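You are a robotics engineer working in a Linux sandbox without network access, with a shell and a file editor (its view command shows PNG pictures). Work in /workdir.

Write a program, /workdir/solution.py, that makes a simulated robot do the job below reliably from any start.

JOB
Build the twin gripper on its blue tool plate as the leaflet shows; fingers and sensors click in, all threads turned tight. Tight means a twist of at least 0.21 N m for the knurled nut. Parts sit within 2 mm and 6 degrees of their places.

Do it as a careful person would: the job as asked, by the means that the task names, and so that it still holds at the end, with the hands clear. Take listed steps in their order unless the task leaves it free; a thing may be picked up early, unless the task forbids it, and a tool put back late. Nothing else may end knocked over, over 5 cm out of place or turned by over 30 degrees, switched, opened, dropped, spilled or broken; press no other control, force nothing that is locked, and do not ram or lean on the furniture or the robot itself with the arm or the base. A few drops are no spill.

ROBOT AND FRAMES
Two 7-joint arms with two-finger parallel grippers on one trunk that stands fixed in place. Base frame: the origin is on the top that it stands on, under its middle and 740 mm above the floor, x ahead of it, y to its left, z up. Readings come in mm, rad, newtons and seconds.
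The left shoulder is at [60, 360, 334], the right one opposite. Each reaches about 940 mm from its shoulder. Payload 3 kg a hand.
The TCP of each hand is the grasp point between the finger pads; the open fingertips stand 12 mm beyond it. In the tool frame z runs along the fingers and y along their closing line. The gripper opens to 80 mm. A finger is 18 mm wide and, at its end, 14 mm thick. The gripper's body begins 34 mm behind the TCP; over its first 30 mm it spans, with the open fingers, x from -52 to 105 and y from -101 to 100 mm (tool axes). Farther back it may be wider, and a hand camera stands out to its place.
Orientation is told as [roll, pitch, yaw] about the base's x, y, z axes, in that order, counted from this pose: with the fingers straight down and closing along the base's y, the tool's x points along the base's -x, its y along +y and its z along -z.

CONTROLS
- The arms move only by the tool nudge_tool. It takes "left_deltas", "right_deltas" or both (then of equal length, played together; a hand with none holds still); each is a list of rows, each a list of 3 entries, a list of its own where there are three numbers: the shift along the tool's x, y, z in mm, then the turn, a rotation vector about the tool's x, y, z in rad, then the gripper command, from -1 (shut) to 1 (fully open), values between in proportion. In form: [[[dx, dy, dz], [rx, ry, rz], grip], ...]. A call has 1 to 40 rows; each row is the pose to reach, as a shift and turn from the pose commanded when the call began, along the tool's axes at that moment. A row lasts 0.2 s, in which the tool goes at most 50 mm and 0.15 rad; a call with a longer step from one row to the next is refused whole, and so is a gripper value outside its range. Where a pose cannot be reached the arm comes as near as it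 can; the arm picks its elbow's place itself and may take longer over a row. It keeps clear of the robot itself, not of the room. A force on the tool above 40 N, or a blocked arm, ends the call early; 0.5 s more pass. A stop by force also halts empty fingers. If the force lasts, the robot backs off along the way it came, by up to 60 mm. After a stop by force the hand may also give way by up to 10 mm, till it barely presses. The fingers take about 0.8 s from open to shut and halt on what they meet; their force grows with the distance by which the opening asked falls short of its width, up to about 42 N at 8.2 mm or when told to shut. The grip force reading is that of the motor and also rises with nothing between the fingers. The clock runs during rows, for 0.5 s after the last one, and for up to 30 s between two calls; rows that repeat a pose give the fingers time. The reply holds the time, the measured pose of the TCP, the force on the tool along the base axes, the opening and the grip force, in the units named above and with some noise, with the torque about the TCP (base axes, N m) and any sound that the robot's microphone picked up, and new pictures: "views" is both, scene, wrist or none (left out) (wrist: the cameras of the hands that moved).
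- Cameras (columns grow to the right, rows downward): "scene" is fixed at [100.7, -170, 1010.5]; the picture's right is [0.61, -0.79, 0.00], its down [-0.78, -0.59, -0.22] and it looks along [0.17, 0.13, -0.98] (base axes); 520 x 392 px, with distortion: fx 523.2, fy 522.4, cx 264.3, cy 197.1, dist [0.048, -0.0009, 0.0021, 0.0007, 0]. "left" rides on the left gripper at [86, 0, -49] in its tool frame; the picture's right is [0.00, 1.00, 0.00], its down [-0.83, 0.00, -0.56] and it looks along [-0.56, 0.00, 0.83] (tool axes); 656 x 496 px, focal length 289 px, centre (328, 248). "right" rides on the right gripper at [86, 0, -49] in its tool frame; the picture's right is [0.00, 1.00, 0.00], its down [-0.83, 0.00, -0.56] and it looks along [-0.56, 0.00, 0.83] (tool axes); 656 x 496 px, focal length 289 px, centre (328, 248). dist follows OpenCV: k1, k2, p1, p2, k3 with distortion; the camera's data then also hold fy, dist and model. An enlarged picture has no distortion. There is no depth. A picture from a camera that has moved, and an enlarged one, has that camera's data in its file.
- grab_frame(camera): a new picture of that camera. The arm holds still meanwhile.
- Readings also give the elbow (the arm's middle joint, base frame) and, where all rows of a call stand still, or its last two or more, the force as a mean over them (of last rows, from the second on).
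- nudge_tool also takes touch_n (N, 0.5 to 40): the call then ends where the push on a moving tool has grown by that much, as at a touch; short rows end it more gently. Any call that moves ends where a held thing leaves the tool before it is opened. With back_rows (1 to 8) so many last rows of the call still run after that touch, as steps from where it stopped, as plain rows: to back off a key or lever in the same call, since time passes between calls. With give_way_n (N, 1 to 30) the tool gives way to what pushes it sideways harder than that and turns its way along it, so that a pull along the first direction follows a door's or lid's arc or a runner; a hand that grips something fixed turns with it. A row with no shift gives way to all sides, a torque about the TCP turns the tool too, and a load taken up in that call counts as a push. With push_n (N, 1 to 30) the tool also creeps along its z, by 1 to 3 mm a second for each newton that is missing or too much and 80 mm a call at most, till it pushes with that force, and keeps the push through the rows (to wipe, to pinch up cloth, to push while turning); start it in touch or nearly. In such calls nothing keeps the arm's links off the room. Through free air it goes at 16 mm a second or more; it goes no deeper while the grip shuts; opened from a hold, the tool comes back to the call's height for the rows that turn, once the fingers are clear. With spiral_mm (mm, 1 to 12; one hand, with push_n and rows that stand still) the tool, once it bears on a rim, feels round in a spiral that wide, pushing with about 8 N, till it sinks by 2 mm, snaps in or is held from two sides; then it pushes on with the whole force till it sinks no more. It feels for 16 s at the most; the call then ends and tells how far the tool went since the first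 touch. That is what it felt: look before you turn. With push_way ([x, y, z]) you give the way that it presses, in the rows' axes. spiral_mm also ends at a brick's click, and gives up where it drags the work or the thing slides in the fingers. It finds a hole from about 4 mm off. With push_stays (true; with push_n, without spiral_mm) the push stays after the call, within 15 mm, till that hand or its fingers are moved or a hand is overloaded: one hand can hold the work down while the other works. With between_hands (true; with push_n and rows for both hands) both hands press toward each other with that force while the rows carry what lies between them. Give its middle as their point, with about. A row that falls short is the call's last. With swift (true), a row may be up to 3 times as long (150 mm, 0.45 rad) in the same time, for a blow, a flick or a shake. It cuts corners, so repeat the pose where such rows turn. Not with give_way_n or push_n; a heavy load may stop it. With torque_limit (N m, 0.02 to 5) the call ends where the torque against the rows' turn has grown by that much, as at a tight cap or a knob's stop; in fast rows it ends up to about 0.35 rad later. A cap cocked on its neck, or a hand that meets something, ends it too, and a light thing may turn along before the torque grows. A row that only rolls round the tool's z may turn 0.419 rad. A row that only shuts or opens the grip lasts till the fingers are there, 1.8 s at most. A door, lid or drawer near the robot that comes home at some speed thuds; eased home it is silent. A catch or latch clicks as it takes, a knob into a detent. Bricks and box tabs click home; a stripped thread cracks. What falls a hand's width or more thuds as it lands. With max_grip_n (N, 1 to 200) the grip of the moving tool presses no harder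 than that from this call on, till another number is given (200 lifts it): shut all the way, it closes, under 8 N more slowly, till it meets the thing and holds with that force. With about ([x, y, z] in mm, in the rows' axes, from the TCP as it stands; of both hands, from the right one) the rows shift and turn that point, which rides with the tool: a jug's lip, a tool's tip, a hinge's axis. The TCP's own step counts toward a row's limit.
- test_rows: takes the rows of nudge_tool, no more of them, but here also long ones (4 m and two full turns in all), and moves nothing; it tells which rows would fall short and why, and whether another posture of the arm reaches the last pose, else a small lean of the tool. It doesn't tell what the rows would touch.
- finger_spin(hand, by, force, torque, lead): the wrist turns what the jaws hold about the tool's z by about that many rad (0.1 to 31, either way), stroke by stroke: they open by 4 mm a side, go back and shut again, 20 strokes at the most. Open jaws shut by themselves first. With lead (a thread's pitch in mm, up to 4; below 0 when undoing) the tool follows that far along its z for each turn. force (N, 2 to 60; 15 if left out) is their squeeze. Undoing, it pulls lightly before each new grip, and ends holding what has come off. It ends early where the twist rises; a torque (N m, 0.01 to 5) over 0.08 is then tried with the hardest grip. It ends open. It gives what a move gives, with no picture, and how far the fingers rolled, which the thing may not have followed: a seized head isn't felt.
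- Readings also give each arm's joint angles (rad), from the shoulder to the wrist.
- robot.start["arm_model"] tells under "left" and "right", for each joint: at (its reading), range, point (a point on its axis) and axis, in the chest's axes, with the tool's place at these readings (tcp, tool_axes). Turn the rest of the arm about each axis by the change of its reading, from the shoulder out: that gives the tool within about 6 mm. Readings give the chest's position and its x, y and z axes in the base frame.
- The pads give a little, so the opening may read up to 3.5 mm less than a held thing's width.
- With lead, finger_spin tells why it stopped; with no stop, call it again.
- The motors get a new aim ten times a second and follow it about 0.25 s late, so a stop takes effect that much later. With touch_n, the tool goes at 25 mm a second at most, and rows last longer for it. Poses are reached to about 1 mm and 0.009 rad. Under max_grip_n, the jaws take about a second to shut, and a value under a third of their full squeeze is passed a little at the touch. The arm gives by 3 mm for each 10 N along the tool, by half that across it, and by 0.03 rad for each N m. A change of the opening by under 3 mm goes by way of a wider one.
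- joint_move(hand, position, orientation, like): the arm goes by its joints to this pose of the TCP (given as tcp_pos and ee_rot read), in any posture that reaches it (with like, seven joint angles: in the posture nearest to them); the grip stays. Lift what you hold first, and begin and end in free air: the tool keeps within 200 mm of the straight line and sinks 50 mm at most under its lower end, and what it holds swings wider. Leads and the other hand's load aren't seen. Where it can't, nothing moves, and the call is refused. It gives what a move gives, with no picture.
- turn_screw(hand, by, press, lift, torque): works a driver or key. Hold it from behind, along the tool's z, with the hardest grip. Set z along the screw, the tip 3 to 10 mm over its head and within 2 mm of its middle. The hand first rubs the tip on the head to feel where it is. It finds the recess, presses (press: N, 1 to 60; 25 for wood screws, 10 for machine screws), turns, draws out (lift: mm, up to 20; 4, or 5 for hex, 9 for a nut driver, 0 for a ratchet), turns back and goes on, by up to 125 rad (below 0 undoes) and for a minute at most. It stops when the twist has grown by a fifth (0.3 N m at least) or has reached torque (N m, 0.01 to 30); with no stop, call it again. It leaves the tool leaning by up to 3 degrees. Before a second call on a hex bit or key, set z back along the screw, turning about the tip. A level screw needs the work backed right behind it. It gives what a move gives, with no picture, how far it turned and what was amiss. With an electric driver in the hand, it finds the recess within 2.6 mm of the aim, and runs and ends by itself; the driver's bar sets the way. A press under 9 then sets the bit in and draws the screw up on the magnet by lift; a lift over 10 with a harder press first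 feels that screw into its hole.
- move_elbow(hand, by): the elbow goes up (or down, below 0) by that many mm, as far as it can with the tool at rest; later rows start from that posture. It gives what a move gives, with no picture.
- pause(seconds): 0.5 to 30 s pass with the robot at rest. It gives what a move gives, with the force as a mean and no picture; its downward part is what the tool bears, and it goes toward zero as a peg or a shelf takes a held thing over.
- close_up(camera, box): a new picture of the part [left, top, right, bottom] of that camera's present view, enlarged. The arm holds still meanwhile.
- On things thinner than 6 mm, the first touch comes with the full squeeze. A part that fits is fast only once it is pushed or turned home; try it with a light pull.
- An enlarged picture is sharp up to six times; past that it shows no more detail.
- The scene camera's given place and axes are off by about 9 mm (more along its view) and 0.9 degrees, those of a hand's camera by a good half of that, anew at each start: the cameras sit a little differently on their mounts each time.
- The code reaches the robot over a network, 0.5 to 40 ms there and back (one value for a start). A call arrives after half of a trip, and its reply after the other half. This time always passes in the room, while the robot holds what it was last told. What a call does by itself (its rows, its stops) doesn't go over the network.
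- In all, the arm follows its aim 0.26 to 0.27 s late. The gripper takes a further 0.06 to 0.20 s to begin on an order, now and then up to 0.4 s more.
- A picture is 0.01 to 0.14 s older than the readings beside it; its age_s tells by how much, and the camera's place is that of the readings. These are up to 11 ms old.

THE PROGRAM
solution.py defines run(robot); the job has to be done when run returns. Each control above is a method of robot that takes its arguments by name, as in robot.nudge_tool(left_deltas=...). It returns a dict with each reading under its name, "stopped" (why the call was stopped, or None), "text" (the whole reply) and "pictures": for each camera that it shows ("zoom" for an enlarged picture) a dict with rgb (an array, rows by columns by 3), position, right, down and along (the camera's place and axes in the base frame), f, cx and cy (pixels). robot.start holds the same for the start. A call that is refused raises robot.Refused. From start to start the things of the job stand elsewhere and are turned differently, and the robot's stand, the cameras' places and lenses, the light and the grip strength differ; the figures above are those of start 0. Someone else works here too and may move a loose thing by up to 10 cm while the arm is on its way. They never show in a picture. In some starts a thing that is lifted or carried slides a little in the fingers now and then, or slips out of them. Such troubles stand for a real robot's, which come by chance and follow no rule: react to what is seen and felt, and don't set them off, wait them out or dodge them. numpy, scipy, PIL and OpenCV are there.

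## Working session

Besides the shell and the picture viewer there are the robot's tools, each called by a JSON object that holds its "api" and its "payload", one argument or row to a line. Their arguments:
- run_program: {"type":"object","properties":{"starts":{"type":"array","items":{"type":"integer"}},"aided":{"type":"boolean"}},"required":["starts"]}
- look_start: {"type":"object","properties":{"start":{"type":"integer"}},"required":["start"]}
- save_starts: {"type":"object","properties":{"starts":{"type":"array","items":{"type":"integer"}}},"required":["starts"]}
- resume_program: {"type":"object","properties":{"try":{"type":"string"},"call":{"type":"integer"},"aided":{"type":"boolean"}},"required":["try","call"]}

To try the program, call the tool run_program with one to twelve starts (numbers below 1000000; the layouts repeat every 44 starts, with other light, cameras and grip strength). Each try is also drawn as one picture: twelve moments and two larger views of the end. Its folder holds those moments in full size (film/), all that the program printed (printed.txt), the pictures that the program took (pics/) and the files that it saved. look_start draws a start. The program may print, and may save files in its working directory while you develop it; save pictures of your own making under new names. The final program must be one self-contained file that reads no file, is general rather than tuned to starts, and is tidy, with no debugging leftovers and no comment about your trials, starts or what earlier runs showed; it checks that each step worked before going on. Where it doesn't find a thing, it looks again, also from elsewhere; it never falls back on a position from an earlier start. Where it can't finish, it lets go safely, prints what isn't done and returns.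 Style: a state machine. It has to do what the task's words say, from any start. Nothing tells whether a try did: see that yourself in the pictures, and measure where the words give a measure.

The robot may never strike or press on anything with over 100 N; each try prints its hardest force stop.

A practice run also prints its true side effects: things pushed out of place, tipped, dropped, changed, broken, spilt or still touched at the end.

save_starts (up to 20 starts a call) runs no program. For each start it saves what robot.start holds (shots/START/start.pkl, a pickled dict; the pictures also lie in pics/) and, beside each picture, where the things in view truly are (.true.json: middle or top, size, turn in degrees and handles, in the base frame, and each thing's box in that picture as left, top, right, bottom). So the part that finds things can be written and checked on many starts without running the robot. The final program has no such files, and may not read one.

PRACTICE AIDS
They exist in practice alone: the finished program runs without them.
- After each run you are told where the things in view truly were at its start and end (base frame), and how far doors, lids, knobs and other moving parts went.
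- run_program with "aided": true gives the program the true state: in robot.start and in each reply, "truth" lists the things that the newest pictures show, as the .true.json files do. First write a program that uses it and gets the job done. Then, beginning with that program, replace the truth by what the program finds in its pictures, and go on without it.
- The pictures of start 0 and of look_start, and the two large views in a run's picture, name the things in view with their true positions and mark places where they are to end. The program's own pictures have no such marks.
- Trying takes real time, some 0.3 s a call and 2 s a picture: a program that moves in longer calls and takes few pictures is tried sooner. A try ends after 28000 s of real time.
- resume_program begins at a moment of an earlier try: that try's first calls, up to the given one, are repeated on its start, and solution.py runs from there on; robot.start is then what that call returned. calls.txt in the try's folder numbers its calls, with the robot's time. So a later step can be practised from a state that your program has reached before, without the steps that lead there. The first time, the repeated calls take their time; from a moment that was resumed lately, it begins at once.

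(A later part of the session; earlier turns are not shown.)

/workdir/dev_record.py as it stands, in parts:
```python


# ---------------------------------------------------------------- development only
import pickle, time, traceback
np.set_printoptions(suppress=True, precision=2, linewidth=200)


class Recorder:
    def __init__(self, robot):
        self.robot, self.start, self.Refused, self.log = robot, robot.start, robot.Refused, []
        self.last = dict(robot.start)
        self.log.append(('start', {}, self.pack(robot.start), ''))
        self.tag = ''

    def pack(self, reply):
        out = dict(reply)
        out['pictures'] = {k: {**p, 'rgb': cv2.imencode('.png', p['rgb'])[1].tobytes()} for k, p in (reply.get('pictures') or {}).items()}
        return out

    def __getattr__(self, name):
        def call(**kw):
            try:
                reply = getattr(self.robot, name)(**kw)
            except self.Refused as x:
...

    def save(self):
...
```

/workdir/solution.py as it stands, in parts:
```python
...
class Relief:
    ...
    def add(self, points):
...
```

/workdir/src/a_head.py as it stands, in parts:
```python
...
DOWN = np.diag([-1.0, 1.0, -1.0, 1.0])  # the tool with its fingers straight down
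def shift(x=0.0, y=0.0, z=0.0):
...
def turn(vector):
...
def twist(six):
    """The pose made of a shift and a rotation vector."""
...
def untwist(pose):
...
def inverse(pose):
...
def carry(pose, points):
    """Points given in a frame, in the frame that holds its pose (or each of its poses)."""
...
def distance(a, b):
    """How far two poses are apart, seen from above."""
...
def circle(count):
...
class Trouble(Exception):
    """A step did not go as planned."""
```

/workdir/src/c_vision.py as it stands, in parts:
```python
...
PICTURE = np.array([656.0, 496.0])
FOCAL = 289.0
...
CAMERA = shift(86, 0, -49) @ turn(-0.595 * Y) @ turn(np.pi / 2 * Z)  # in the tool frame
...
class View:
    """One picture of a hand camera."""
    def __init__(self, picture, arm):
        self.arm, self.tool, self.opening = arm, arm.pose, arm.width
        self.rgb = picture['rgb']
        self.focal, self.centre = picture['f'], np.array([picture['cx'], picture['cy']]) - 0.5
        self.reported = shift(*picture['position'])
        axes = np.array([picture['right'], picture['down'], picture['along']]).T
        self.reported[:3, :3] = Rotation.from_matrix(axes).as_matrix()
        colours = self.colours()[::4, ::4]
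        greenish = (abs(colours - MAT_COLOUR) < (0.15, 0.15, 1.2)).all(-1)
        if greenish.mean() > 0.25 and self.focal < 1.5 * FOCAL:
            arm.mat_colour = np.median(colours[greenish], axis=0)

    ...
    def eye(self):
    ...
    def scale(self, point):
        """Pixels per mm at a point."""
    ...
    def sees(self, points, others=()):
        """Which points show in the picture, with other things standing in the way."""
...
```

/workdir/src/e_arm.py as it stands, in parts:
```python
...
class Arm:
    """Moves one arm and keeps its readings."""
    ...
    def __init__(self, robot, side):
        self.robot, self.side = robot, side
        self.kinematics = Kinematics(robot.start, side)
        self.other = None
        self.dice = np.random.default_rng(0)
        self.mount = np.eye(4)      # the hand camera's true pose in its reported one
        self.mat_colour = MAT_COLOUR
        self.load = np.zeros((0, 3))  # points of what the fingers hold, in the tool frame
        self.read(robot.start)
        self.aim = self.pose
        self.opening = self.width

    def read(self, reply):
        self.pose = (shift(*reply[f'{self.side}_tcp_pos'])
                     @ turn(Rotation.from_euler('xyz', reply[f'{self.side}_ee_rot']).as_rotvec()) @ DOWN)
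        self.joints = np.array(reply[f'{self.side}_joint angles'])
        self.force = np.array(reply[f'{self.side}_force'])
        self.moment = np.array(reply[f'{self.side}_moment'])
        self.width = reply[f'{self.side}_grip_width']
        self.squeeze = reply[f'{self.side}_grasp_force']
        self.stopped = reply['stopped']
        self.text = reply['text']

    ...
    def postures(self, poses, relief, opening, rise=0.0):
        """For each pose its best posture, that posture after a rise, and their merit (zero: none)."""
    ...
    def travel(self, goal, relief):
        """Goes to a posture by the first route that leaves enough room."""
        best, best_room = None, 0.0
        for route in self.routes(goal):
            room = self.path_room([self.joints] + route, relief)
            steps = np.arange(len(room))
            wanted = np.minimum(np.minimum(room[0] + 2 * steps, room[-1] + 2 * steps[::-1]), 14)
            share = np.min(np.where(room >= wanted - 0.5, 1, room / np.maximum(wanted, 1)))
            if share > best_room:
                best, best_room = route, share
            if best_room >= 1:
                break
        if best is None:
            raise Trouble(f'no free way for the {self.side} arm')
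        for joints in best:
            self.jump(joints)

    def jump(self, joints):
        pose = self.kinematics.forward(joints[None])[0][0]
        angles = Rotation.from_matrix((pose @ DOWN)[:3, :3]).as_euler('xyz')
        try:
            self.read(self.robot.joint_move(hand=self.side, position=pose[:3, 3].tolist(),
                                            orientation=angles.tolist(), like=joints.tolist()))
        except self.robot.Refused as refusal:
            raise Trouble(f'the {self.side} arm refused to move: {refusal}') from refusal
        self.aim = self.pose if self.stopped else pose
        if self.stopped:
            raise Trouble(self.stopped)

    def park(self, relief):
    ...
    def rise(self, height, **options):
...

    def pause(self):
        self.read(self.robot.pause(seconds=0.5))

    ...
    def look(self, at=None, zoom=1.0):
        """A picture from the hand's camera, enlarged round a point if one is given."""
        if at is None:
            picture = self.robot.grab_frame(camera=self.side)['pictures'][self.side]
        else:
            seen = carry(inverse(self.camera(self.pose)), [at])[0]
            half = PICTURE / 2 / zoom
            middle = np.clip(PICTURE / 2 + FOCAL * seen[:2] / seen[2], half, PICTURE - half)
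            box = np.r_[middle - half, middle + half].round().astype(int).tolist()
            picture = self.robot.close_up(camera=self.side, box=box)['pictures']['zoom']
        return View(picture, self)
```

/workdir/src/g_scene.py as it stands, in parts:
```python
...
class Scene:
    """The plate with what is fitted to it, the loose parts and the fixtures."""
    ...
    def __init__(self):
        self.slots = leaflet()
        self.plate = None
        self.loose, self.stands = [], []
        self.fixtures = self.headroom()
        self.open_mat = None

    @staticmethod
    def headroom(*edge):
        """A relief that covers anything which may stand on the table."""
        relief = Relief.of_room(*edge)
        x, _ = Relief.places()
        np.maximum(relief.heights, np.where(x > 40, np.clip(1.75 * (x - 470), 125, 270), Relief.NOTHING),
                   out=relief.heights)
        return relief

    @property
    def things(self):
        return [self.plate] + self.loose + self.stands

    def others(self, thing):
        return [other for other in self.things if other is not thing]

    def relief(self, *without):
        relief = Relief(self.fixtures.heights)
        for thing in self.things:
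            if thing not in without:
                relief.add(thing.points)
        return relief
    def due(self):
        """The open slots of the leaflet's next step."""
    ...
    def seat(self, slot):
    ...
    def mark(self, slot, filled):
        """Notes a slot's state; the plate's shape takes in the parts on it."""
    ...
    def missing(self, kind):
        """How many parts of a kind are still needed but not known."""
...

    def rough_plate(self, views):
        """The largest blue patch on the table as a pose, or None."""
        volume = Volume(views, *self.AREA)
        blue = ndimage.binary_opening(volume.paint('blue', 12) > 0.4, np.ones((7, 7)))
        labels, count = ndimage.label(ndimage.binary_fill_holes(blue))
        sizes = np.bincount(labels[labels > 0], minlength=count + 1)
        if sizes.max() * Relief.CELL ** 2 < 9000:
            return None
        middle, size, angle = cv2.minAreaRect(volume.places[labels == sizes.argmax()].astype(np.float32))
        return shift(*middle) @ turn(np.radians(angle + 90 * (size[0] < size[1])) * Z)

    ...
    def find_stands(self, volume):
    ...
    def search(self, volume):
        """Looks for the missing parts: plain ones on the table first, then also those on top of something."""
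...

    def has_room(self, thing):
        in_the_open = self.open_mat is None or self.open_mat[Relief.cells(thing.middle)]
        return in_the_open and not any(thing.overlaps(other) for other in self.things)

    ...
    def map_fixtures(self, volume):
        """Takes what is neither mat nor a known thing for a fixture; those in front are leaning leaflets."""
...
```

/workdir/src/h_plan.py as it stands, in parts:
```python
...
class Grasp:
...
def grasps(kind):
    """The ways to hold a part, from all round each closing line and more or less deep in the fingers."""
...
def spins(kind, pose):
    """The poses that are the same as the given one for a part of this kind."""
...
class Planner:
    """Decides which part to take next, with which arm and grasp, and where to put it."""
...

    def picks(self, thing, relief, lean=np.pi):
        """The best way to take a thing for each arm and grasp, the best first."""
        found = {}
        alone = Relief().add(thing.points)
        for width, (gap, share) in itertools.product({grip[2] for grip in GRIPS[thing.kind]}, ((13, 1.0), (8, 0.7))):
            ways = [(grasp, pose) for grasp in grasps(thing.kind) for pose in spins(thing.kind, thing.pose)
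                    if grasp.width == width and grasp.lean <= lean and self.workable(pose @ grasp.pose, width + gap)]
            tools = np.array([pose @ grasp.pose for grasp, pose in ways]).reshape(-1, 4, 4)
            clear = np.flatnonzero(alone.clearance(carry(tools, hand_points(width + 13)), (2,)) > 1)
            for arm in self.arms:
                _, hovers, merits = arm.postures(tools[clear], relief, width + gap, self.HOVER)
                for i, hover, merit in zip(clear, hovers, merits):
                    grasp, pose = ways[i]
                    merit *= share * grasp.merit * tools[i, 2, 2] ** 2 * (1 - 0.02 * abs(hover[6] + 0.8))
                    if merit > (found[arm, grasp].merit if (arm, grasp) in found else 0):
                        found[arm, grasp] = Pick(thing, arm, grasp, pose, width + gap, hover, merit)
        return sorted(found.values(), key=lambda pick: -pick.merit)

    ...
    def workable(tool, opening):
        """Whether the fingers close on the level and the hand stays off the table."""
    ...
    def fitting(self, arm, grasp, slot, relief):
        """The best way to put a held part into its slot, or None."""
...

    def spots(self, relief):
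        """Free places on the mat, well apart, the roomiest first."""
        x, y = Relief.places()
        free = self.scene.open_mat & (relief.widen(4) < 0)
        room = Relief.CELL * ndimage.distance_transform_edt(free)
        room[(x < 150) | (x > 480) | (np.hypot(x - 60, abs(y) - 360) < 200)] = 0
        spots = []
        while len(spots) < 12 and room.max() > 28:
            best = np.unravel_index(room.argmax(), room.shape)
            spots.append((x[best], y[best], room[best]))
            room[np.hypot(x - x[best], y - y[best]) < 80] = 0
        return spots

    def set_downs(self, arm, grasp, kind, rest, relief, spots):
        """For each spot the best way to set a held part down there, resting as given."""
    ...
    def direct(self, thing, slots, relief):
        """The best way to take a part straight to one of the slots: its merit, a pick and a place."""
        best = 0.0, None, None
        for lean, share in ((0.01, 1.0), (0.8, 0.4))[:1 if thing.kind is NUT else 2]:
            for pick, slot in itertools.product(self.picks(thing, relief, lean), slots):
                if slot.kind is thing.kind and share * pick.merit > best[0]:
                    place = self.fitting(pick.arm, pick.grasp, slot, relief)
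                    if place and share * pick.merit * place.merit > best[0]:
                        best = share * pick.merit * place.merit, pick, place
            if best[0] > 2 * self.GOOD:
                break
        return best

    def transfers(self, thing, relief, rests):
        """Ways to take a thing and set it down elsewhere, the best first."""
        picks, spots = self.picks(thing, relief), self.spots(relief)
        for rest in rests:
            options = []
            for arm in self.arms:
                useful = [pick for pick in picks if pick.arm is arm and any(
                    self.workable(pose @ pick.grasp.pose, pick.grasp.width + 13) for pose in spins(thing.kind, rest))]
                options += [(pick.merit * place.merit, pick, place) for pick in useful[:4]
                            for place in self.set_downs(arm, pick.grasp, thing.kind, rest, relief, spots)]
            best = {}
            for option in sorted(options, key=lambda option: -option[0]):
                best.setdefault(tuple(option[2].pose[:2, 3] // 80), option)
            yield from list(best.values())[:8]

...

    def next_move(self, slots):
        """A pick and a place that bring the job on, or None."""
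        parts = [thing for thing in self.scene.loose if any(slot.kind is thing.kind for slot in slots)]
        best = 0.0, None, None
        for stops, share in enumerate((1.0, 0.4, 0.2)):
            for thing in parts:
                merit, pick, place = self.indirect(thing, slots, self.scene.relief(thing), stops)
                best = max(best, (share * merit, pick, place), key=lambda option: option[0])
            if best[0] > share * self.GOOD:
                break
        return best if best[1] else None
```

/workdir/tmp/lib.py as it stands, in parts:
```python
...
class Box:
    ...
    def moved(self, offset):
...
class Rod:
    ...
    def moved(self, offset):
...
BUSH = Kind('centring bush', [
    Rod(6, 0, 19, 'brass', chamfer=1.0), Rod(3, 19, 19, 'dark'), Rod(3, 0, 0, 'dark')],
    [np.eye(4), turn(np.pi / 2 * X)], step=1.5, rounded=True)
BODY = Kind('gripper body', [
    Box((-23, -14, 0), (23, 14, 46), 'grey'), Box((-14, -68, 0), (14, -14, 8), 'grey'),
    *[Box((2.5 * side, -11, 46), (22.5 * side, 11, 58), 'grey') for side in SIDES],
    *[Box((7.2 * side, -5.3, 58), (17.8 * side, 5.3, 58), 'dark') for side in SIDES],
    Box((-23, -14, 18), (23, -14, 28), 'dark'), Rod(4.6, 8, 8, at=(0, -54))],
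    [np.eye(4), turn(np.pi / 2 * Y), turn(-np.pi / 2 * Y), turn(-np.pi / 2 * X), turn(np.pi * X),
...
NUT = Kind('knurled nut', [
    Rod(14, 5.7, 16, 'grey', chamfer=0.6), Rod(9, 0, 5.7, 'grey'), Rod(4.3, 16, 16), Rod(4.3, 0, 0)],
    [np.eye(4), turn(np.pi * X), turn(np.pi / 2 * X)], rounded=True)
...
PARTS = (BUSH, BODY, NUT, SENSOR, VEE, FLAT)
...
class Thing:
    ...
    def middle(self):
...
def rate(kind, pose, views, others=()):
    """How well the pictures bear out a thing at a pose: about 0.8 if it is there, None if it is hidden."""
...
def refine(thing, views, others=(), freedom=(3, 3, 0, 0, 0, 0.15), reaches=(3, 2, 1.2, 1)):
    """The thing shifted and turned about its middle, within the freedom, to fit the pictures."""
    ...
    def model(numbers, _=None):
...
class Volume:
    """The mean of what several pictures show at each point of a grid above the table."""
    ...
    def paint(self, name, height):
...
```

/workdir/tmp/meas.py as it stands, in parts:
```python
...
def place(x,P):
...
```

```bash
cd /workdir
python - <<'EOF'
s=open('src/g_scene.py').read()
s=s.replace('''    def has_room(self''','''    def track(self, views, focus=None, held=()):
        """Checks the things in view; fits the one in focus anew, and forgets those that are gone."""
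        for thing in [self.plate] + self.loose:
            others = self.things + list(held)
            corners = carry(thing.pose, thing.kind.coarse)
            near = [view for view in views if view.scale(thing.middle) > 0.7
                    and view.sees(corners, self.others(thing) + list(held)).mean() > (0.1 if thing is self.plate else 0.6)]
            rating = rate(thing.kind, thing.pose, near, others) if near else None
            if rating is None or (thing is not focus and rating > self.FOUND):
                continue
            seen = refine(thing, near, others)
            if seen.rating < self.PLAIN:
                wider = refine(thing, near, others, (8, 8, 0, 0, 0, 0.2), (12, 8, 5, 3, 2, 1.2, 1))
                seen = wider if wider.rating > seen.rating + 0.03 else seen
            if seen.rating > self.FOUND:
                thing.pose, thing.rating = seen.pose, seen.rating
            elif thing is focus or seen.rating < self.FOUND - 0.15:
                self.lose(thing)

    def lose(self, thing):
        self.last_seen = thing.middle
        if thing is self.plate:
            self.plate.rating = 0.0
        elif thing in self.loose:
            self.loose.remove(thing)

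    def find_plate(self, views):
        """Looks for the plate after it has been moved."""
        rough = self.rough_plate(views)
        if rough is not None:
            seen = max((refine(Thing(self.plate.kind, pose), views, (), (10, 10, 0, 0, 0, 0.1), (14, 9, 5, 3, 2, 1.2, 1))
                        for pose in (rough, rough @ turn(np.pi * Z))), key=lambda thing: thing.rating)
            if seen.rating > self.FOUND:
                self.plate.pose, self.plate.rating = seen.pose, seen.rating

    def has_room(self''')
s=s.replace('''        self.open_mat = None
''','''        self.open_mat = None
        self.last_seen = None  # where something went missing
''',1)
s=s.replace('''    def rough_plate(self''','''    @property
    def complete(self):
        return self.plate.rating > 0 and not any(self.missing(kind) > 0 for kind in PARTS)

    def rough_plate(self''')
open('src/g_scene.py','w').write(s)

s=open('src/c_vision.py').read()
s=s.replace("self.arm, self.tool, self.opening = arm, arm.pose, arm.width","self.arm, self.opening = arm, arm.width")
s=s.replace('''        colours = self.colours()[::4, ::4]''','''        self.tool = self.reported @ inverse(CAMERA)
        colours = self.colours()[::4, ::4]''')
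open('src/c_vision.py','w').write(s)

s=open('src/e_arm.py').read()
s=s.replace('''        self.read(robot.start)
''','''        self.bias = np.eye(4)       # the tool's pose as the camera's place gives it, against the readings
        self.read(robot.start)
''')
s=s.replace('''        self.pose = (shift(*reply[f'{self.side}_tcp_pos'])''','''        self.pose = (self.bias @ shift(*reply[f'{self.side}_tcp_pos'])''')
s=s.replace('''        self.aim = self.pose if self.stopped else pose
''','''        self.aim = self.pose
''')
s=s.replace('''        return View(picture, self)''','''        view = View(picture, self)
        self.bias = shift(*(view.tool - self.pose)[:3, 3]) @ self.bias
        self.aim = self.pose = view.tool
        return view''')
s=s.replace('''    def pause(self):''','''    def ease(self):
        """Gives way until the hand barely presses on anything."""
        for _ in range(3):
            if np.linalg.norm(self.force) > 3.5:
                self.move(shift(*self.force * (0.12, 0.12, 0.25)) @ self.aim, rest=1)

    def pause(self):''')
open('src/e_arm.py','w').write(s)

s=open('src/h_plan.py').read()
s=s.replace('''    def spots(self''','''    def viewpoints(self, arm, target, relief, tilts, ranges, opening):
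        """Postures from which a hand's camera looks at a point: each with its merit, its yaw and its range."""
        ways = list(itertools.product(circle(12), tilts, ranges))
        cameras = [shift(*target) @ turn(yaw * Z) @ DOWN @ turn(-tilt * Y) @ turn(np.pi / 2 * Z) @ shift(z=-length)
                   for yaw, tilt, length in ways]
        joints, _, merits = arm.postures(np.array(cameras) @ inverse(CAMERA), relief, opening)
        return [(merit, posture, yaw, length) for merit, posture, (yaw, _, length) in zip(merits, joints, ways) if merit > 0]

    def spots(self''')
s=s.replace('''            ways = [(grasp, pose) for grasp in grasps(thing.kind) for pose in spins(thing.kind, thing.pose)
                    if grasp.width == width and grasp.lean <= lean and self.workable(pose @ grasp.pose, width + gap)]
''','''            ways = [(grasp, pose) for grasp in choice if grasp.width == width
                    for pose in spins(thing.kind, thing.pose)[::1 if grasp.lean < 0.01 else 2]
                    if self.workable(pose @ grasp.pose, width + gap)]
''')
s=s.replace("def picks(self, thing, relief, lean=np.pi):","def picks(self, thing, relief, choice):")
s=s.replace('''            for pick, slot in itertools.product(self.picks(thing, relief, lean), slots):''','''            choice = [grasp for grasp in grasps(thing.kind) if grasp.lean <= lean and round(grasp.lean / 0.131) % 2 == 0]
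            for pick, slot in itertools.product(self.picks(thing, relief, choice), slots):''')
s=s.replace('''        picks, spots = self.picks(thing, relief), self.spots(relief)
        for rest in rests:
            options = []
            for arm in self.arms:
                useful = [pick for pick in picks if pick.arm is arm and any(
                    self.workable(pose @ pick.grasp.pose, pick.grasp.width + 13) for pose in spins(thing.kind, rest))]
''','''        spots = self.spots(relief)
        for rest in rests:
            options = []
            picks = self.picks(thing, relief, [grasp for grasp in grasps(thing.kind) if any(
                self.workable(pose @ grasp.pose, grasp.width + 13) for pose in spins(thing.kind, rest)[::6])])
            for arm in self.arms:
                useful = [pick for pick in picks if pick.arm is arm]
''')
s=s.replace("for pick in useful[:4]","for pick in useful[:3]")
open('src/h_plan.py','w').write(s)
EOF
cat > src/i_build.py <<'EOF'


# ---------------------------------------------------------------- the job

class Builder:
    """The state machine: each state is a method that returns the next state."""
    LOOKOUTS = {'left': ((450, 20), (450, 230), (250, 330), (220, 160), (170, 20)),
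                'right': ((220, -170), (450, -190), (450, -400), (270, -360), (430, -620), (220, -640))}
    TIGHT = 0.36  # N m
    MOST_TROUBLES, MOST_PICKS, MOST_SEARCHES = 25, 45, 4

    def __init__(self, robot):
        left, right = self.arms = Arm(robot, 'left'), Arm(robot, 'right')
        left.other, right.other = right, left
        self.scene = Scene()
        self.planner = Planner(self.scene, [])
        self.arm = right
        self.views = []
        self.pick = self.place = None
        self.held = None  # the pose of the held part in the tool frame
        self.troubles = self.picks = self.searches = self.tries = 0

    def run(self):
        state = self.begin
        while state:
            state = self.step(state)

    def step(self, state):
        try:
            return state()
        except Trouble as trouble:
            self.troubles += 1
            print(f'{state.__name__}: {trouble}')
            return self.recover if self.troubles < self.MOST_TROUBLES else self.finish if state != self.finish else None

    # -- helpers

    def use(self, arm, relief):
        """Makes room for an arm by parking the other one."""
        self.arm = arm
        arm.other.park(relief)

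    def visit(self, arm, options, relief):
        """Goes to the first of some viewpoints that has a free way; returns that one or None."""
        for option in options[:4]:
            try:
                arm.travel(option[1], relief)
                return option
            except NoWay:
                continue
        return None

    def overview(self, arms):
        """Pictures of the whole mat from above."""
        views, relief = [], self.scene.headroom()
        offset = 45 * np.array([np.cos(2.4 * self.searches), np.sin(2.4 * self.searches)]) * (self.searches > 0)
        for arm in arms:
            self.use(arm, relief)
            for lookout in self.LOOKOUTS[arm.side]:
                if lookout[1] < -450 and Volume(views, np.subtract(lookout, 50), np.add(lookout, 50)).paint('mat', 0).mean() < 0.15:
                    continue
                options = self.planner.viewpoints(arm, (*(lookout + offset), 0), relief, (0,), (360,), round(arm.width))
                if self.visit(arm, sorted(options, key=lambda option: 0.12 * abs(option[1] - arm.joints).max() - option[0]), relief):
                    views.append(arm.look())
        return views

    def look_round(self, arm, target, count, relief, ranges, span):
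        """Pictures of a place from sides that differ as much as the arm allows; each takes in the given span."""
        options = self.planner.viewpoints(arm, target, relief, (0.25, 0.55, 0.85), ranges, round(arm.width))
        views, yaws = [], []
        for _ in range(count):
            def appeal(option):
                merit, joints, yaw, length = option
                novelty = min([abs(np.sin((yaw - old) / 2)) for old in yaws], default=1.0)
                return min(merit, 0.8) * (novelty + 0.1) * ranges[0] / length - 0.02 * abs(joints - arm.joints).max()

            options.sort(key=appeal, reverse=True)
            option = self.visit(arm, options, relief)
            options = [other for other in (options if option else options[4:]) if other is not option]
            if option:
                yaws.append(option[2])
                views.append(arm.look(target, max(1.0, option[3] * PICTURE[1] / FOCAL / span)))
        return views

    def in_hand(self):
        return [] if self.held is None else [Thing(self.pick.thing.kind, self.arm.pose @ self.held)]

    def holding(self):
        return self.held is not None and self.arm.width > 0.5 * self.pick.grasp.width and self.arm.squeeze > 10

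    def check_hold(self):
        if not self.holding():
            raise Trouble(f'the {self.pick.thing.kind.name} is not in the fingers')

    def let_go(self):
        self.held, self.arm.load = None, np.zeros((0, 3))

    def sight_hold(self, view):
        """Finds how the part sits in the fingers: much as before, unless it has plainly slid."""
        kind, results = self.pick.thing.kind, []
        for spreads, reaches in (((1.5, 0.4, 0.1, 0.004, 0.01, 0.004), (2.5, 1.5, 1, 0.7)),
                                 ((4, 0.4, 4, 0.008, 0.15, 0.008), (8, 5, 3, 2, 1, 0.7))):
            numbers = fit(kind, [view], lambda numbers, _: view.tool @ twist(numbers) @ self.held, spreads, reaches)
            results.append((rate(kind, view.tool @ twist(numbers) @ self.held, [view]) or 0.0, twist(numbers)))
        rating, change = results[int(results[1][0] > results[0][0] + 0.03)]
        self.held = change @ self.held
        self.arm.load = carry(self.held, kind.coarse)
        return rating

    def sight(self):
        """Looks at the held part and at the plate; returns the tool's pose that puts the one into the other."""
        self.check_hold()
        view, plate = self.arm.look(), self.scene.plate
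        self.sight_hold(view)
        before = plate.pose
        self.scene.track([view], plate, self.in_hand())
        if plate.rating == 0:
            raise Trouble('the plate is not where it was')
        seat, self.place.pose = self.place.pose, plate.pose @ inverse(before) @ self.place.pose
        if np.linalg.norm(untwist(inverse(seat) @ self.place.pose) / (12, 12, 12, 1, 1, 0.1)) > 1:
            raise Trouble('the plate has moved')
        return self.place.pose @ inverse(self.held)

    # -- finding the things

    def begin(self):
        for arm in self.arms:
            arm.move(shift(430, np.clip(arm.pose[1, 3], -620, 620), max(arm.pose[2, 3], 340)) @ DOWN, opening=0)
        return self.survey

    def survey(self):
        self.views = self.overview(self.arms)
        return self.calibrate

    def calibrate(self):
        """Finds the plate, and by it how each hand's camera sits."""
        rough, relief = self.scene.rough_plate(self.views), self.scene.headroom()
        for arm in self.arms[::-1] * 2:
            if rough is not None and arm not in self.planner.arms:
                self.use(arm, relief)
                views = self.look_round(arm, carry(rough, [12 * Z])[0], 3, relief, (290, 380, 480), 270)
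                if len(views) > 1 and self.scene.calibrate(arm, views + [v for v in self.views if v.arm is arm], rough):
                    self.planner.arms.append(arm)
        if not self.planner.arms:
            self.searches += 1
            return self.survey if self.searches < self.MOST_SEARCHES else self.finish
        return self.take_stock

    def take_stock(self):
        volume = Volume([view for view in self.views if view.arm in self.planner.arms], *Scene.AREA)
        self.scene.find_stands(volume)
        self.scene.search(volume)
        self.scene.map_fixtures(volume)
        self.views = []
        return self.choose

    def find(self):
        """Looks for what is missing: first round the place where it was, then all over the mat."""
        scene = self.scene
        self.searches += 1
        if self.searches > self.MOST_SEARCHES:
            return self.finish
        if self.searches == 1 and scene.last_seen is not None:
            views = self.look_round(self.arm, scene.last_seen * (1, 1, 0), 3, scene.headroom(), (300, 400), 700)
            area = scene.last_seen[:2] - 240, scene.last_seen[:2] + 240
        else:
            views, area = self.overview(self.planner.arms if self.held is None else [self.arm]), Scene.AREA
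        scene.track(views)
        if scene.plate.rating == 0:
            scene.find_plate(views)
        if self.held is None:
            scene.search(Volume(views, *area))
        return self.choose

    # -- moving a part

    def choose(self):
        scene = self.scene
        if scene.plate.rating == 0 or (self.held is None and not scene.complete):
            return self.find
        self.searches = 0
        if self.held is not None:
            self.place = self.planner.place_for(self.arm, self.pick, self.place, self.held)
            return self.deliver if self.place else self.finish
        if not scene.due():
            return self.inspect
        self.picks += 1
        move = self.planner.next_move(scene.due()) if self.picks <= self.MOST_PICKS else None
        if not move:
            return self.finish
        _, self.pick, self.place = move
        return self.approach

    def approach(self):
        """Goes above the part and looks at it from there."""
        pick, relief = self.pick, self.scene.relief()
        arm, thing = pick.arm, pick.thing
        self.use(arm, relief)
        arm.move(opening=pick.opening)
        arm.travel(pick.hover, relief)
        before = thing.pose
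        self.scene.track([arm.look()], thing)
        change = thing.pose @ inverse(before)
        if not self.scene.complete or distance(thing.pose, before) > 6 or abs(change[1, 0]) > 0.2:
            return self.choose
        pick.pose = change @ pick.pose
        return self.grip

    def grip(self):
        arm, pick = self.arm, self.pick
        goal = pick.pose @ pick.grasp.pose
        arm.move(shift(z=50) @ goal, step=20)
        if not arm.move(goal, step=4, touch_n=6):
            raise Trouble(f'the fingers met something on their way to the {pick.thing.kind.name}')
        arm.move(opening=0, max_grip_n=200)
        self.scene.lose(pick.thing)
        if not -4 < arm.width - pick.grasp.width < 2:
            raise Trouble(f'the fingers did not get the {pick.thing.kind.name}')
        offset = (inverse(arm.pose) @ goal)[:3, 3] * (1, 0, 1)
        self.held = shift(*offset) @ inverse(pick.grasp.pose)
        arm.load = carry(self.held, pick.thing.kind.coarse)
        arm.rise(8, step=4)
        arm.rise(Planner.HOVER - 8, step=20)
        self.tries = 0
        return self.deliver

    def deliver(self):
        self.check_hold()
        self.arm.travel(self.place.hover, self.scene.relief())
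        self.check_hold()
        return self.insert if self.place.slot else self.set_down

    def set_down(self):
        """Puts the part on the mat, for another grasp or the other hand."""
        arm, kind = self.arm, self.pick.thing.kind
        self.sight_hold(arm.look())
        goal = self.place.pose @ inverse(self.held)
        arm.move(shift(z=8) @ goal, step=20)
        self.check_hold()
        arm.move(shift(z=-5) @ goal, step=0.7, touch_n=2.5)
        arm.ease()
        arm.move(opening=self.pick.grasp.width + 13, rest=2)
        thing = Thing(kind, self.place.pose)
        self.let_go()
        self.scene.loose.append(thing)
        arm.rise(Planner.HOVER, step=15)
        self.scene.track([arm.look()], thing)
        return self.choose

    def insert(self):
        """Lines the part up by sight and lowers it till it touches."""
        arm, slot = self.arm, self.place.slot
        if self.tries == 0:
            arm.move(shift(z=slot.depth + 14) @ self.sight(), step=10)
            arm.rise(-8, step=4)
        goal = self.sight()
        if self.tries > 1:
            goal = shift(0.8 * np.cos(2.4 * self.tries), 0.8 * np.sin(2.4 * self.tries)) @ goal
        arm.move(shift(z=slot.depth + 3) @ goal, step=2)
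        arm.move(shift(z=-3) @ goal, step=0.8, touch_n=4)
        self.check_hold()
        if slot.kind is NUT:
            return self.screw
        if self.height() < min(slot.depth - 2.5, 7.5):
            return self.press
        self.tries += 1
        arm.move(shift(z=slot.depth + 6) @ goal, step=4)
        if self.tries > 7:
            raise Trouble(f'{slot} does not go in')
        return self.insert

    def height(self):
        """How far the held part is above its seat."""
        return (self.arm.pose @ self.held - self.place.pose)[2, 3]

    def press(self):
        """Pushes the part home."""
        arm, slot = self.arm, self.place.slot
        arm.rise(-self.height() - 12, step=0.8, touch_n=10 if slot.kind in (BUSH, BODY) else 25)
        return self.release

    def screw(self):
        """Runs the nut down, stroke by stroke."""
        arm, stroke = self.arm, self.place.stroke
        start = self.place.pose @ inverse(self.held)
        for _ in range(int(50 / stroke)):
            if not arm.move(arm.aim @ turn(stroke * Z), roll=0.25, push_n=6, torque_limit=0.15):
                return self.tighten
            arm.ease()
            arm.move(opening=self.pick.grasp.width + 6)
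            arm.move(start, roll=0.4)
            arm.move(opening=0)
        raise Trouble('the nut does not run down')

    def tighten(self):
        arm = self.arm
        start = self.place.pose @ inverse(self.held)
        for _ in range(3):
            arm.ease()
            arm.move(opening=self.pick.grasp.width + 6)
            arm.move(start, roll=0.4)
            arm.move(opening=0)
            arm.move(push_n=20, rest=5)
            arm.move(arm.aim @ turn(self.place.stroke * Z), roll=0.03, push_n=20, torque_limit=self.TIGHT)
        return self.release

    def release(self):
        """Lets go, and looks whether the part sits in its place."""
        arm, slot, scene = self.arm, self.place.slot, self.scene
        arm.ease()
        arm.move(opening=self.pick.grasp.width + Planner.RELEASE, rest=1)
        self.let_go()
        arm.rise(55, step=15)
        view = arm.look()
        scene.track([view], scene.plate, [Thing(slot.kind, scene.seat(slot))])
        seen = refine(Thing(slot.kind, scene.seat(slot)), [view], scene.things, (0.1, 0.1, 4, 0, 0, 0), (6, 4, 2, 1, 0.7))
        if seen.rating > Scene.FOUND and seen.pose[2, 3] < slot.place[2] + 1.5:
            scene.mark(slot, True)
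        elif seen.rating > Scene.FOUND:
            scene.loose.append(seen)
        else:
            scene.last_seen = seen.middle
        return self.choose

    # -- ends

    def recover(self):
        """After trouble: rises clear, with the part if it is still in the fingers."""
        arm = self.arm
        arm.pause()
        if self.held is not None and not self.holding():
            self.scene.last_seen = arm.pose[:3, 3]
            self.let_go()
        if self.held is None and arm.squeeze > 10 and arm.width > 2:
            arm.move(opening=arm.width + 10)
        if arm.pose[2, 3] < 130:
            arm.move(shift(z=130 - arm.pose[2, 3]) @ arm.pose, step=15)
        self.tries = 0
        return self.choose if self.scene.open_mat is not None else self.survey

    def inspect(self):
        return self.finish

    def finish(self):
        for slot in self.scene.slots:
            if not slot.filled:
                print(f'not done: {slot}')
        for arm in (self.arm, self.arm.other):
            arm.park(self.scene.relief() if self.scene.plate else self.scene.fixtures)
        return None


def run(robot):
    Builder(robot).run()
EOF
python - <<'EOF'
s=open('/workdir/src/a_head.py').read()
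s+='''

class NoWay(Trouble):
    """An arm cannot get to where it should go."""
'''
open('/workdir/src/a_head.py','w').write(s)
s=open('/workdir/src/e_arm.py').read()
s=s.replace("raise Trouble(f'no free way","raise NoWay(f'no free way").replace("raise Trouble(f'the {self.side} arm refused","raise NoWay(f'the {self.side} arm refused")
open('/workdir/src/e_arm.py','w').write(s)
s=open('/workdir/src/h_plan.py').read()
s=s.replace('''    def next_move(self''','''    def place_for(self, arm, pick, place, held):
        """A new place for a part that is already in the fingers: its slot if that works, else the mat."""
        kind, relief = pick.thing.kind, self.scene.relief()
        grasp = Grasp(inverse(held), pick.grasp.width, 1.0)
        options = [self.fitting(arm, grasp, place.slot, relief)] if place.slot else []
        for rest in kind.rests:
            if not any(options):
                options = self.set_downs(arm, grasp, kind, rest, relief, self.spots(relief))
        return max(filter(None, options), key=lambda option: option.merit, default=None)

    def next_move(self''')
open('/workdir/src/h_plan.py','w').write(s)
EOF
cat > dev_log.py <<'EOF'


LOG = open('log.txt', 'w')
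def note(*a): print(*a, file=LOG, flush=True)
def sixs(p): v = untwist(p); return f'{v[:3]} {np.degrees(v[3:]).round(1)}'

def run(robot):
    robot = Recorder(robot)
    b = Builder(robot)
    t00 = time.time()
    truth = {}
    def watch():
        for t in robot.last.get('truth') or []: pass
    step0 = b.step
    def step(state):
        robot.tag = state.__name__; t0 = time.time()
        note(f'== {state.__name__} call {len(robot.log)} t={robot.last["t"]:.0f} real={t0-t00:.0f}')
        nxt = step0(state)
        if state.__name__ == 'choose' and nxt == b.approach:
            p, q = b.pick, b.place
            note(f'   PLAN {p.arm.side} {p.thing.kind.name} at {p.thing.middle.round()} lean {np.degrees(p.grasp.lean):.0f} w{p.grasp.width} open {p.opening} m{p.merit:.2f} q{p.hover} -> {q.slot or q.pose[:2,3].round()} m{q.merit:.2f} stroke {np.degrees(q.stroke):.0f}')
        if state.__name__ == 'take_stock':
            S = b.scene
            note('   stock', [(t.kind.name, round(t.rating, 2)) for t in S.things])
            pickle.dump(dict(start={k: v for k, v in robot.start.items() if k != 'pictures'}, things=[(t.kind.name, t.pose) for t in S.things], heights=S.fixtures.heights, open_mat=S.open_mat), open('scene.pkl', 'wb'))
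        if state.__name__ == 'calibrate':
            robot.mounts = {a.side: a.mount for a in b.planner.arms}
            pickle.dump(robot.mounts, open('mounts.pkl', 'wb'))
            note('   mounts', [(a.side, sixs(a.mount)) for a in b.planner.arms])
        return nxt
    b.step = step
    move0 = Arm.move
    def move(arm, goal=None, opening=None, **kw):
        ok = move0(arm, goal, opening, **kw)
        if robot.tag in ('insert', 'press', 'screw', 'tighten', 'release', 'set_down', 'grip'):
            rel = ''
            if b.held is not None and b.place: rel = 'part-place ' + str(((arm.pose @ b.held) - b.place.pose)[:3, 3])
            snd = [l for l in arm.text.split('\n') if 'sound' in l or 'heard' in l or 'click' in l or 'thud' in l]
            note(f'   mv#{len(robot.log)-1}', {k: v for k, v in kw.items() if k in ('touch_n', 'push_n', 'torque_limit')} or '', f'z{arm.pose[2,3]:.1f}', rel, 'F', arm.force.round(1), f'Mz{arm.moment[2]:.2f} w{arm.width:.1f} j7 {arm.joints[6]:.2f}', (arm.stopped or '')[:28], *snd)
        return ok
    Arm.move = move
    fit0 = globals()['fit']
    def fit(kind, views, model, spreads, reaches, others=()):
        x = fit0(kind, views, model, spreads, reaches, others)
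        if robot.tag in ('insert', 'release', 'set_down', 'approach'):
            note(f'      fit {kind.name} {x * np.where(np.array(spreads) < 0.21, 57.3, 1) if len(x) != 6 else np.r_[x[:3], x[3:] * 57.3]} r={rate(kind, model(x, views[0]), views, others) or 0:.2f}')
        return x
    globals()['fit'] = fit
    lose0 = Scene.lose
    def lose(s, thing):
        if robot.tag != 'grip': note('   LOST', thing.kind.name, thing.middle.round())
        lose0(s, thing)
    Scene.lose = lose
    import builtins
    def say(*a, **k):
        if 'file' not in k: note('   !!', *a)
        builtins.print(*a, **k)
    globals()['print'] = say
    try:
        b.run()
    except Exception:
        note(traceback.format_exc()); print(traceback.format_exc()[-300:])
    robot.save()
    print(f'filled {sum(s.filled for s in b.scene.slots)} picks {b.picks} t={robot.last["t"]:.0f} real={time.time()-t00:.0f}')
EOF
python build.py dev_record.py dev_log.py; cd tmp && python -c "from data import *"; cd ..; python -m pyflakes solution.py 2>/dev/null | head
```

```text
1862 lines
```

{"api": "run_program", "payload": {
  "starts": [0,12],
  "aided": true
}}

```text
start 0: the program ran to its end; ended at 904 s after 663 calls; force stops 31, the hardest at 44 N; side effects: none; picture: runs/015_start0/film.png
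truly, at the start (base frame, mm): tool plate middle [330.0, -79.0, 14.0], turned -84.0 degrees; centring bush middle [449.0, -141.0, 10.0], turned -103.0 degrees; gripper body middle [140.0, 127.0, 29.0], turned 112.0 degrees; centring bush middle [481.0, 68.0, 10.0], turned -164.0 degrees; gripper body middle [379.0, 146.0, 29.0], turned 93.0 degrees; knurled nut middle [113.0, -68.0, 8.0], turned -145.0 degrees; vee finger middle [297.0, -308.0, 27.0], turned -135.0 degrees; flat finger middle [475.0, -211.0, 27.0], turned 79.0 degrees; sleeve sensor middle [199.0, -53.0, 29.0], turned 160.0 degrees; knurled nut middle [259.0, 119.0, 8.0], turned -48.0 degrees; vee finger middle [287.0, -414.0, 27.0], turned -153.0 degrees; flat finger middle [124.0, -11.0, 27.0], turned 6.0 degrees; sleeve sensor middle [196.0, -305.0, 29.0], turned 109.0 degrees; leaflet middle [612.0, -107.0, 133.0], turned -90.0 degrees; copper sleeve middle [337.0, 385.0, 39.0], turned 90.0 degrees; aluminium sleeve middle [293.0, 385.0, 39.0], turned 90.0 degrees
truly, at the end (base frame, mm): tool plate middle [287.0, -88.0, 14.0], turned -93.0 degrees; gripper body middle [269.0, -139.0, 41.0], turned -93.0 degrees; gripper body middle [275.0, -35.0, 41.0], turned -93.0 degrees; knurled nut middle [113.0, -68.0, 8.0], turned -145.0 degrees; vee finger middle [297.0, -308.0, 27.0], turned -135.0 degrees; flat finger middle [475.0, -211.0, 27.0], turned 79.0 degrees; sleeve sensor middle [199.0, -53.0, 29.0], turned 160.0 degrees; knurled nut middle [248.0, -33.0, 34.0], turned -20.0 degrees; flat finger middle [124.0, -11.0, 27.0], turned 6.0 degrees; sleeve sensor middle [196.0, -305.0, 29.0], turned 109.0 degrees; leaflet middle [612.0, -107.0, 133.0], turned -90.0 degrees; guide bridge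 middle [440.0, 630.0, 19.0], turned -90.0 degrees; aluminium sleeve middle [293.0, 385.0, 39.0], turned 90.0 degrees; copper sleeve middle [337.0, 385.0, 39.0], turned 90.0 degrees
deliver: the left arm refused to move: it found no way there; nothing moved
deliver: the left arm refused to move: it found no way there; nothing moved
insert: the gripper body on the right does not go in
insert: the gripper body on the right does not go in
insert: the gripper body on the right does not go in
insert: the gripper body on the right does not go in
insert: the gripper body on the right does not go in
insert: the gripper body on the right does not go in
insert: the gripper body on the right does not go in
insert: the gripper body on the right does not go in
insert: the gripper body on the right does not go in
insert: the gripper body on the right does not go in
insert: the gripper body on the right does not go in
insert: the gripper body on the right does not go in
insert: the gripper body on the right does not go in
all
    reply = getattr(self.robot, name)(**kw)
    return self._answer()
           ~~~~~~~~~~~~^^
Refused: row 1 steps farther than a row can; nothing moved

filled 4 picks 6 t=904 real=2263

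start 12: the program ran to its end; ended at 178 s after 129 calls; force stops 0; side effects: tg bush0 is still touched; picture: runs/015_start12/film.png
truly, at the start (base frame, mm): tool plate middle [347.0, -25.0, 14.0], turned 103.0 degrees; centring bush middle [156.0, -66.0, 10.0], turned -153.0 degrees; gripper body middle [404.0, 175.0, 29.0], turned 53.0 degrees; centring bush middle [192.0, -210.0, 10.0], turned -24.0 degrees; gripper body middle [200.0, 85.0, 29.0], turned 35.0 degrees; knurled nut middle [172.0, 199.0, 8.0], turned -131.0 degrees; vee finger middle [335.0, -158.0, 27.0], turned -57.0 degrees; flat finger middle [404.0, -407.0, 27.0], turned 2.0 degrees; sleeve sensor middle [342.0, -243.0, 36.0], turned 26.0 degrees; knurled nut middle [220.0, 2.0, 8.0], turned -125.0 degrees; vee finger middle [392.0, -203.0, 27.0], turned -63.0 degrees; flat finger middle [137.0, -233.0, 27.0], turned -68.0 degrees; sleeve sensor middle [405.0, -367.0, 29.0], turned -85.0 degrees; leaflet middle [598.0, 40.0, 133.0], turned -94.0 degrees
truly, at the end (base frame, mm): tool plate middle [347.0, -25.0, 14.0], turned 103.0 degrees; centring bush middle [157.0, -66.0, 115.0], turned -151.0 degrees; gripper body middle [404.0, 175.0, 29.0], turned 53.0 degrees; centring bush middle [347.0, -79.0, 13.0], turned 110.0 degrees; gripper body middle [200.0, 85.0, 29.0], turned 35.0 degrees; knurled nut middle [172.0, 199.0, 8.0], turned -131.0 degrees; vee finger middle [335.0, -158.0, 27.0], turned -57.0 degrees; flat finger middle [404.0, -407.0, 27.0], turned 2.0 degrees; sleeve sensor middle [342.0, -243.0, 36.0], turned 26.0 degrees; knurled nut middle [220.0, 2.0, 8.0], turned -125.0 degrees; vee finger middle [392.0, -203.0, 27.0], turned -63.0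 degrees; flat finger middle [137.0, -233.0, 27.0], turned -68.0 degrees; sleeve sensor middle [405.0, -367.0, 29.0], turned -85.0 degrees; guide bridge middle [440.0, 630.0, 19.0], turned -90.0 degrees; leaflet middle [598.0, 40.0, 133.0], turned -94.0 degrees
deliver: the right arm refused to move: it found no way there; nothing moved
deliver: the right arm refused to move: it found no way there; nothing moved
deliver: the right arm refused to move: it found no way there; nothing moved
deliver: the right arm refused to move: it found no way there; nothing moved
deliver: the right arm refused to move: it found no way there; nothing moved
deliver: the right arm refused to move: it found no way there; nothing moved
deliver: the right arm refused to move: it found no way there; nothing moved
deliver: the right arm refused to move: it found no way there; nothing moved
deliver: the right arm refused to move: it found no way there; nothing moved
deliver: the right arm refused to move: it found no way there; nothing moved
deliver: the right arm refused to move: it found no way there; nothing moved
deliver: the right arm refused to move: it found no way there; nothing moved
deliver: the right arm refused to move: it found no way there; nothing moved
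deliver: the right arm refused to move: it found no way there; nothing moved
deliver: the right arm refused to move: it found no way there; nothing moved
deliver: the right arm refused to move: it found no way there; nothing moved
deliver: the right arm refused to move: it found no way there; nothing moved
deliver: the right arm refused to move: it found no way there; nothing moved
deliver: the right arm refused to move: it found no way there; nothing moved
deliver: the right arm refused to move: it found no way there; nothing moved
deliver: the right arm refused to move: it found no way there; nothing moved
deliver: the right arm refused to move: it found no way there; nothing moved
deliver: the right arm refused to move: it found no way there; nothing moved
deliver: the right arm refused to move: it found no way there; nothing moved
deliver: the right arm refused to move: it found no way there; nothing moved
not done: the centring bush on the right
not done: the gripper body on the left
not done: the gripper body on the right
not done: the knurled nut on the left
not done: the knurled nut on the right
not done: the sleeve sensor on the left
not done: the sleeve sensor on the right
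not done: the vee finger on the left
not done: the vee finger on the right
not done: the flat finger on the left
not done: the flat finger on the right
finish: the right arm refused to move: it found no way there; nothing moved
filled 1 picks 2 t=177 real=401
```

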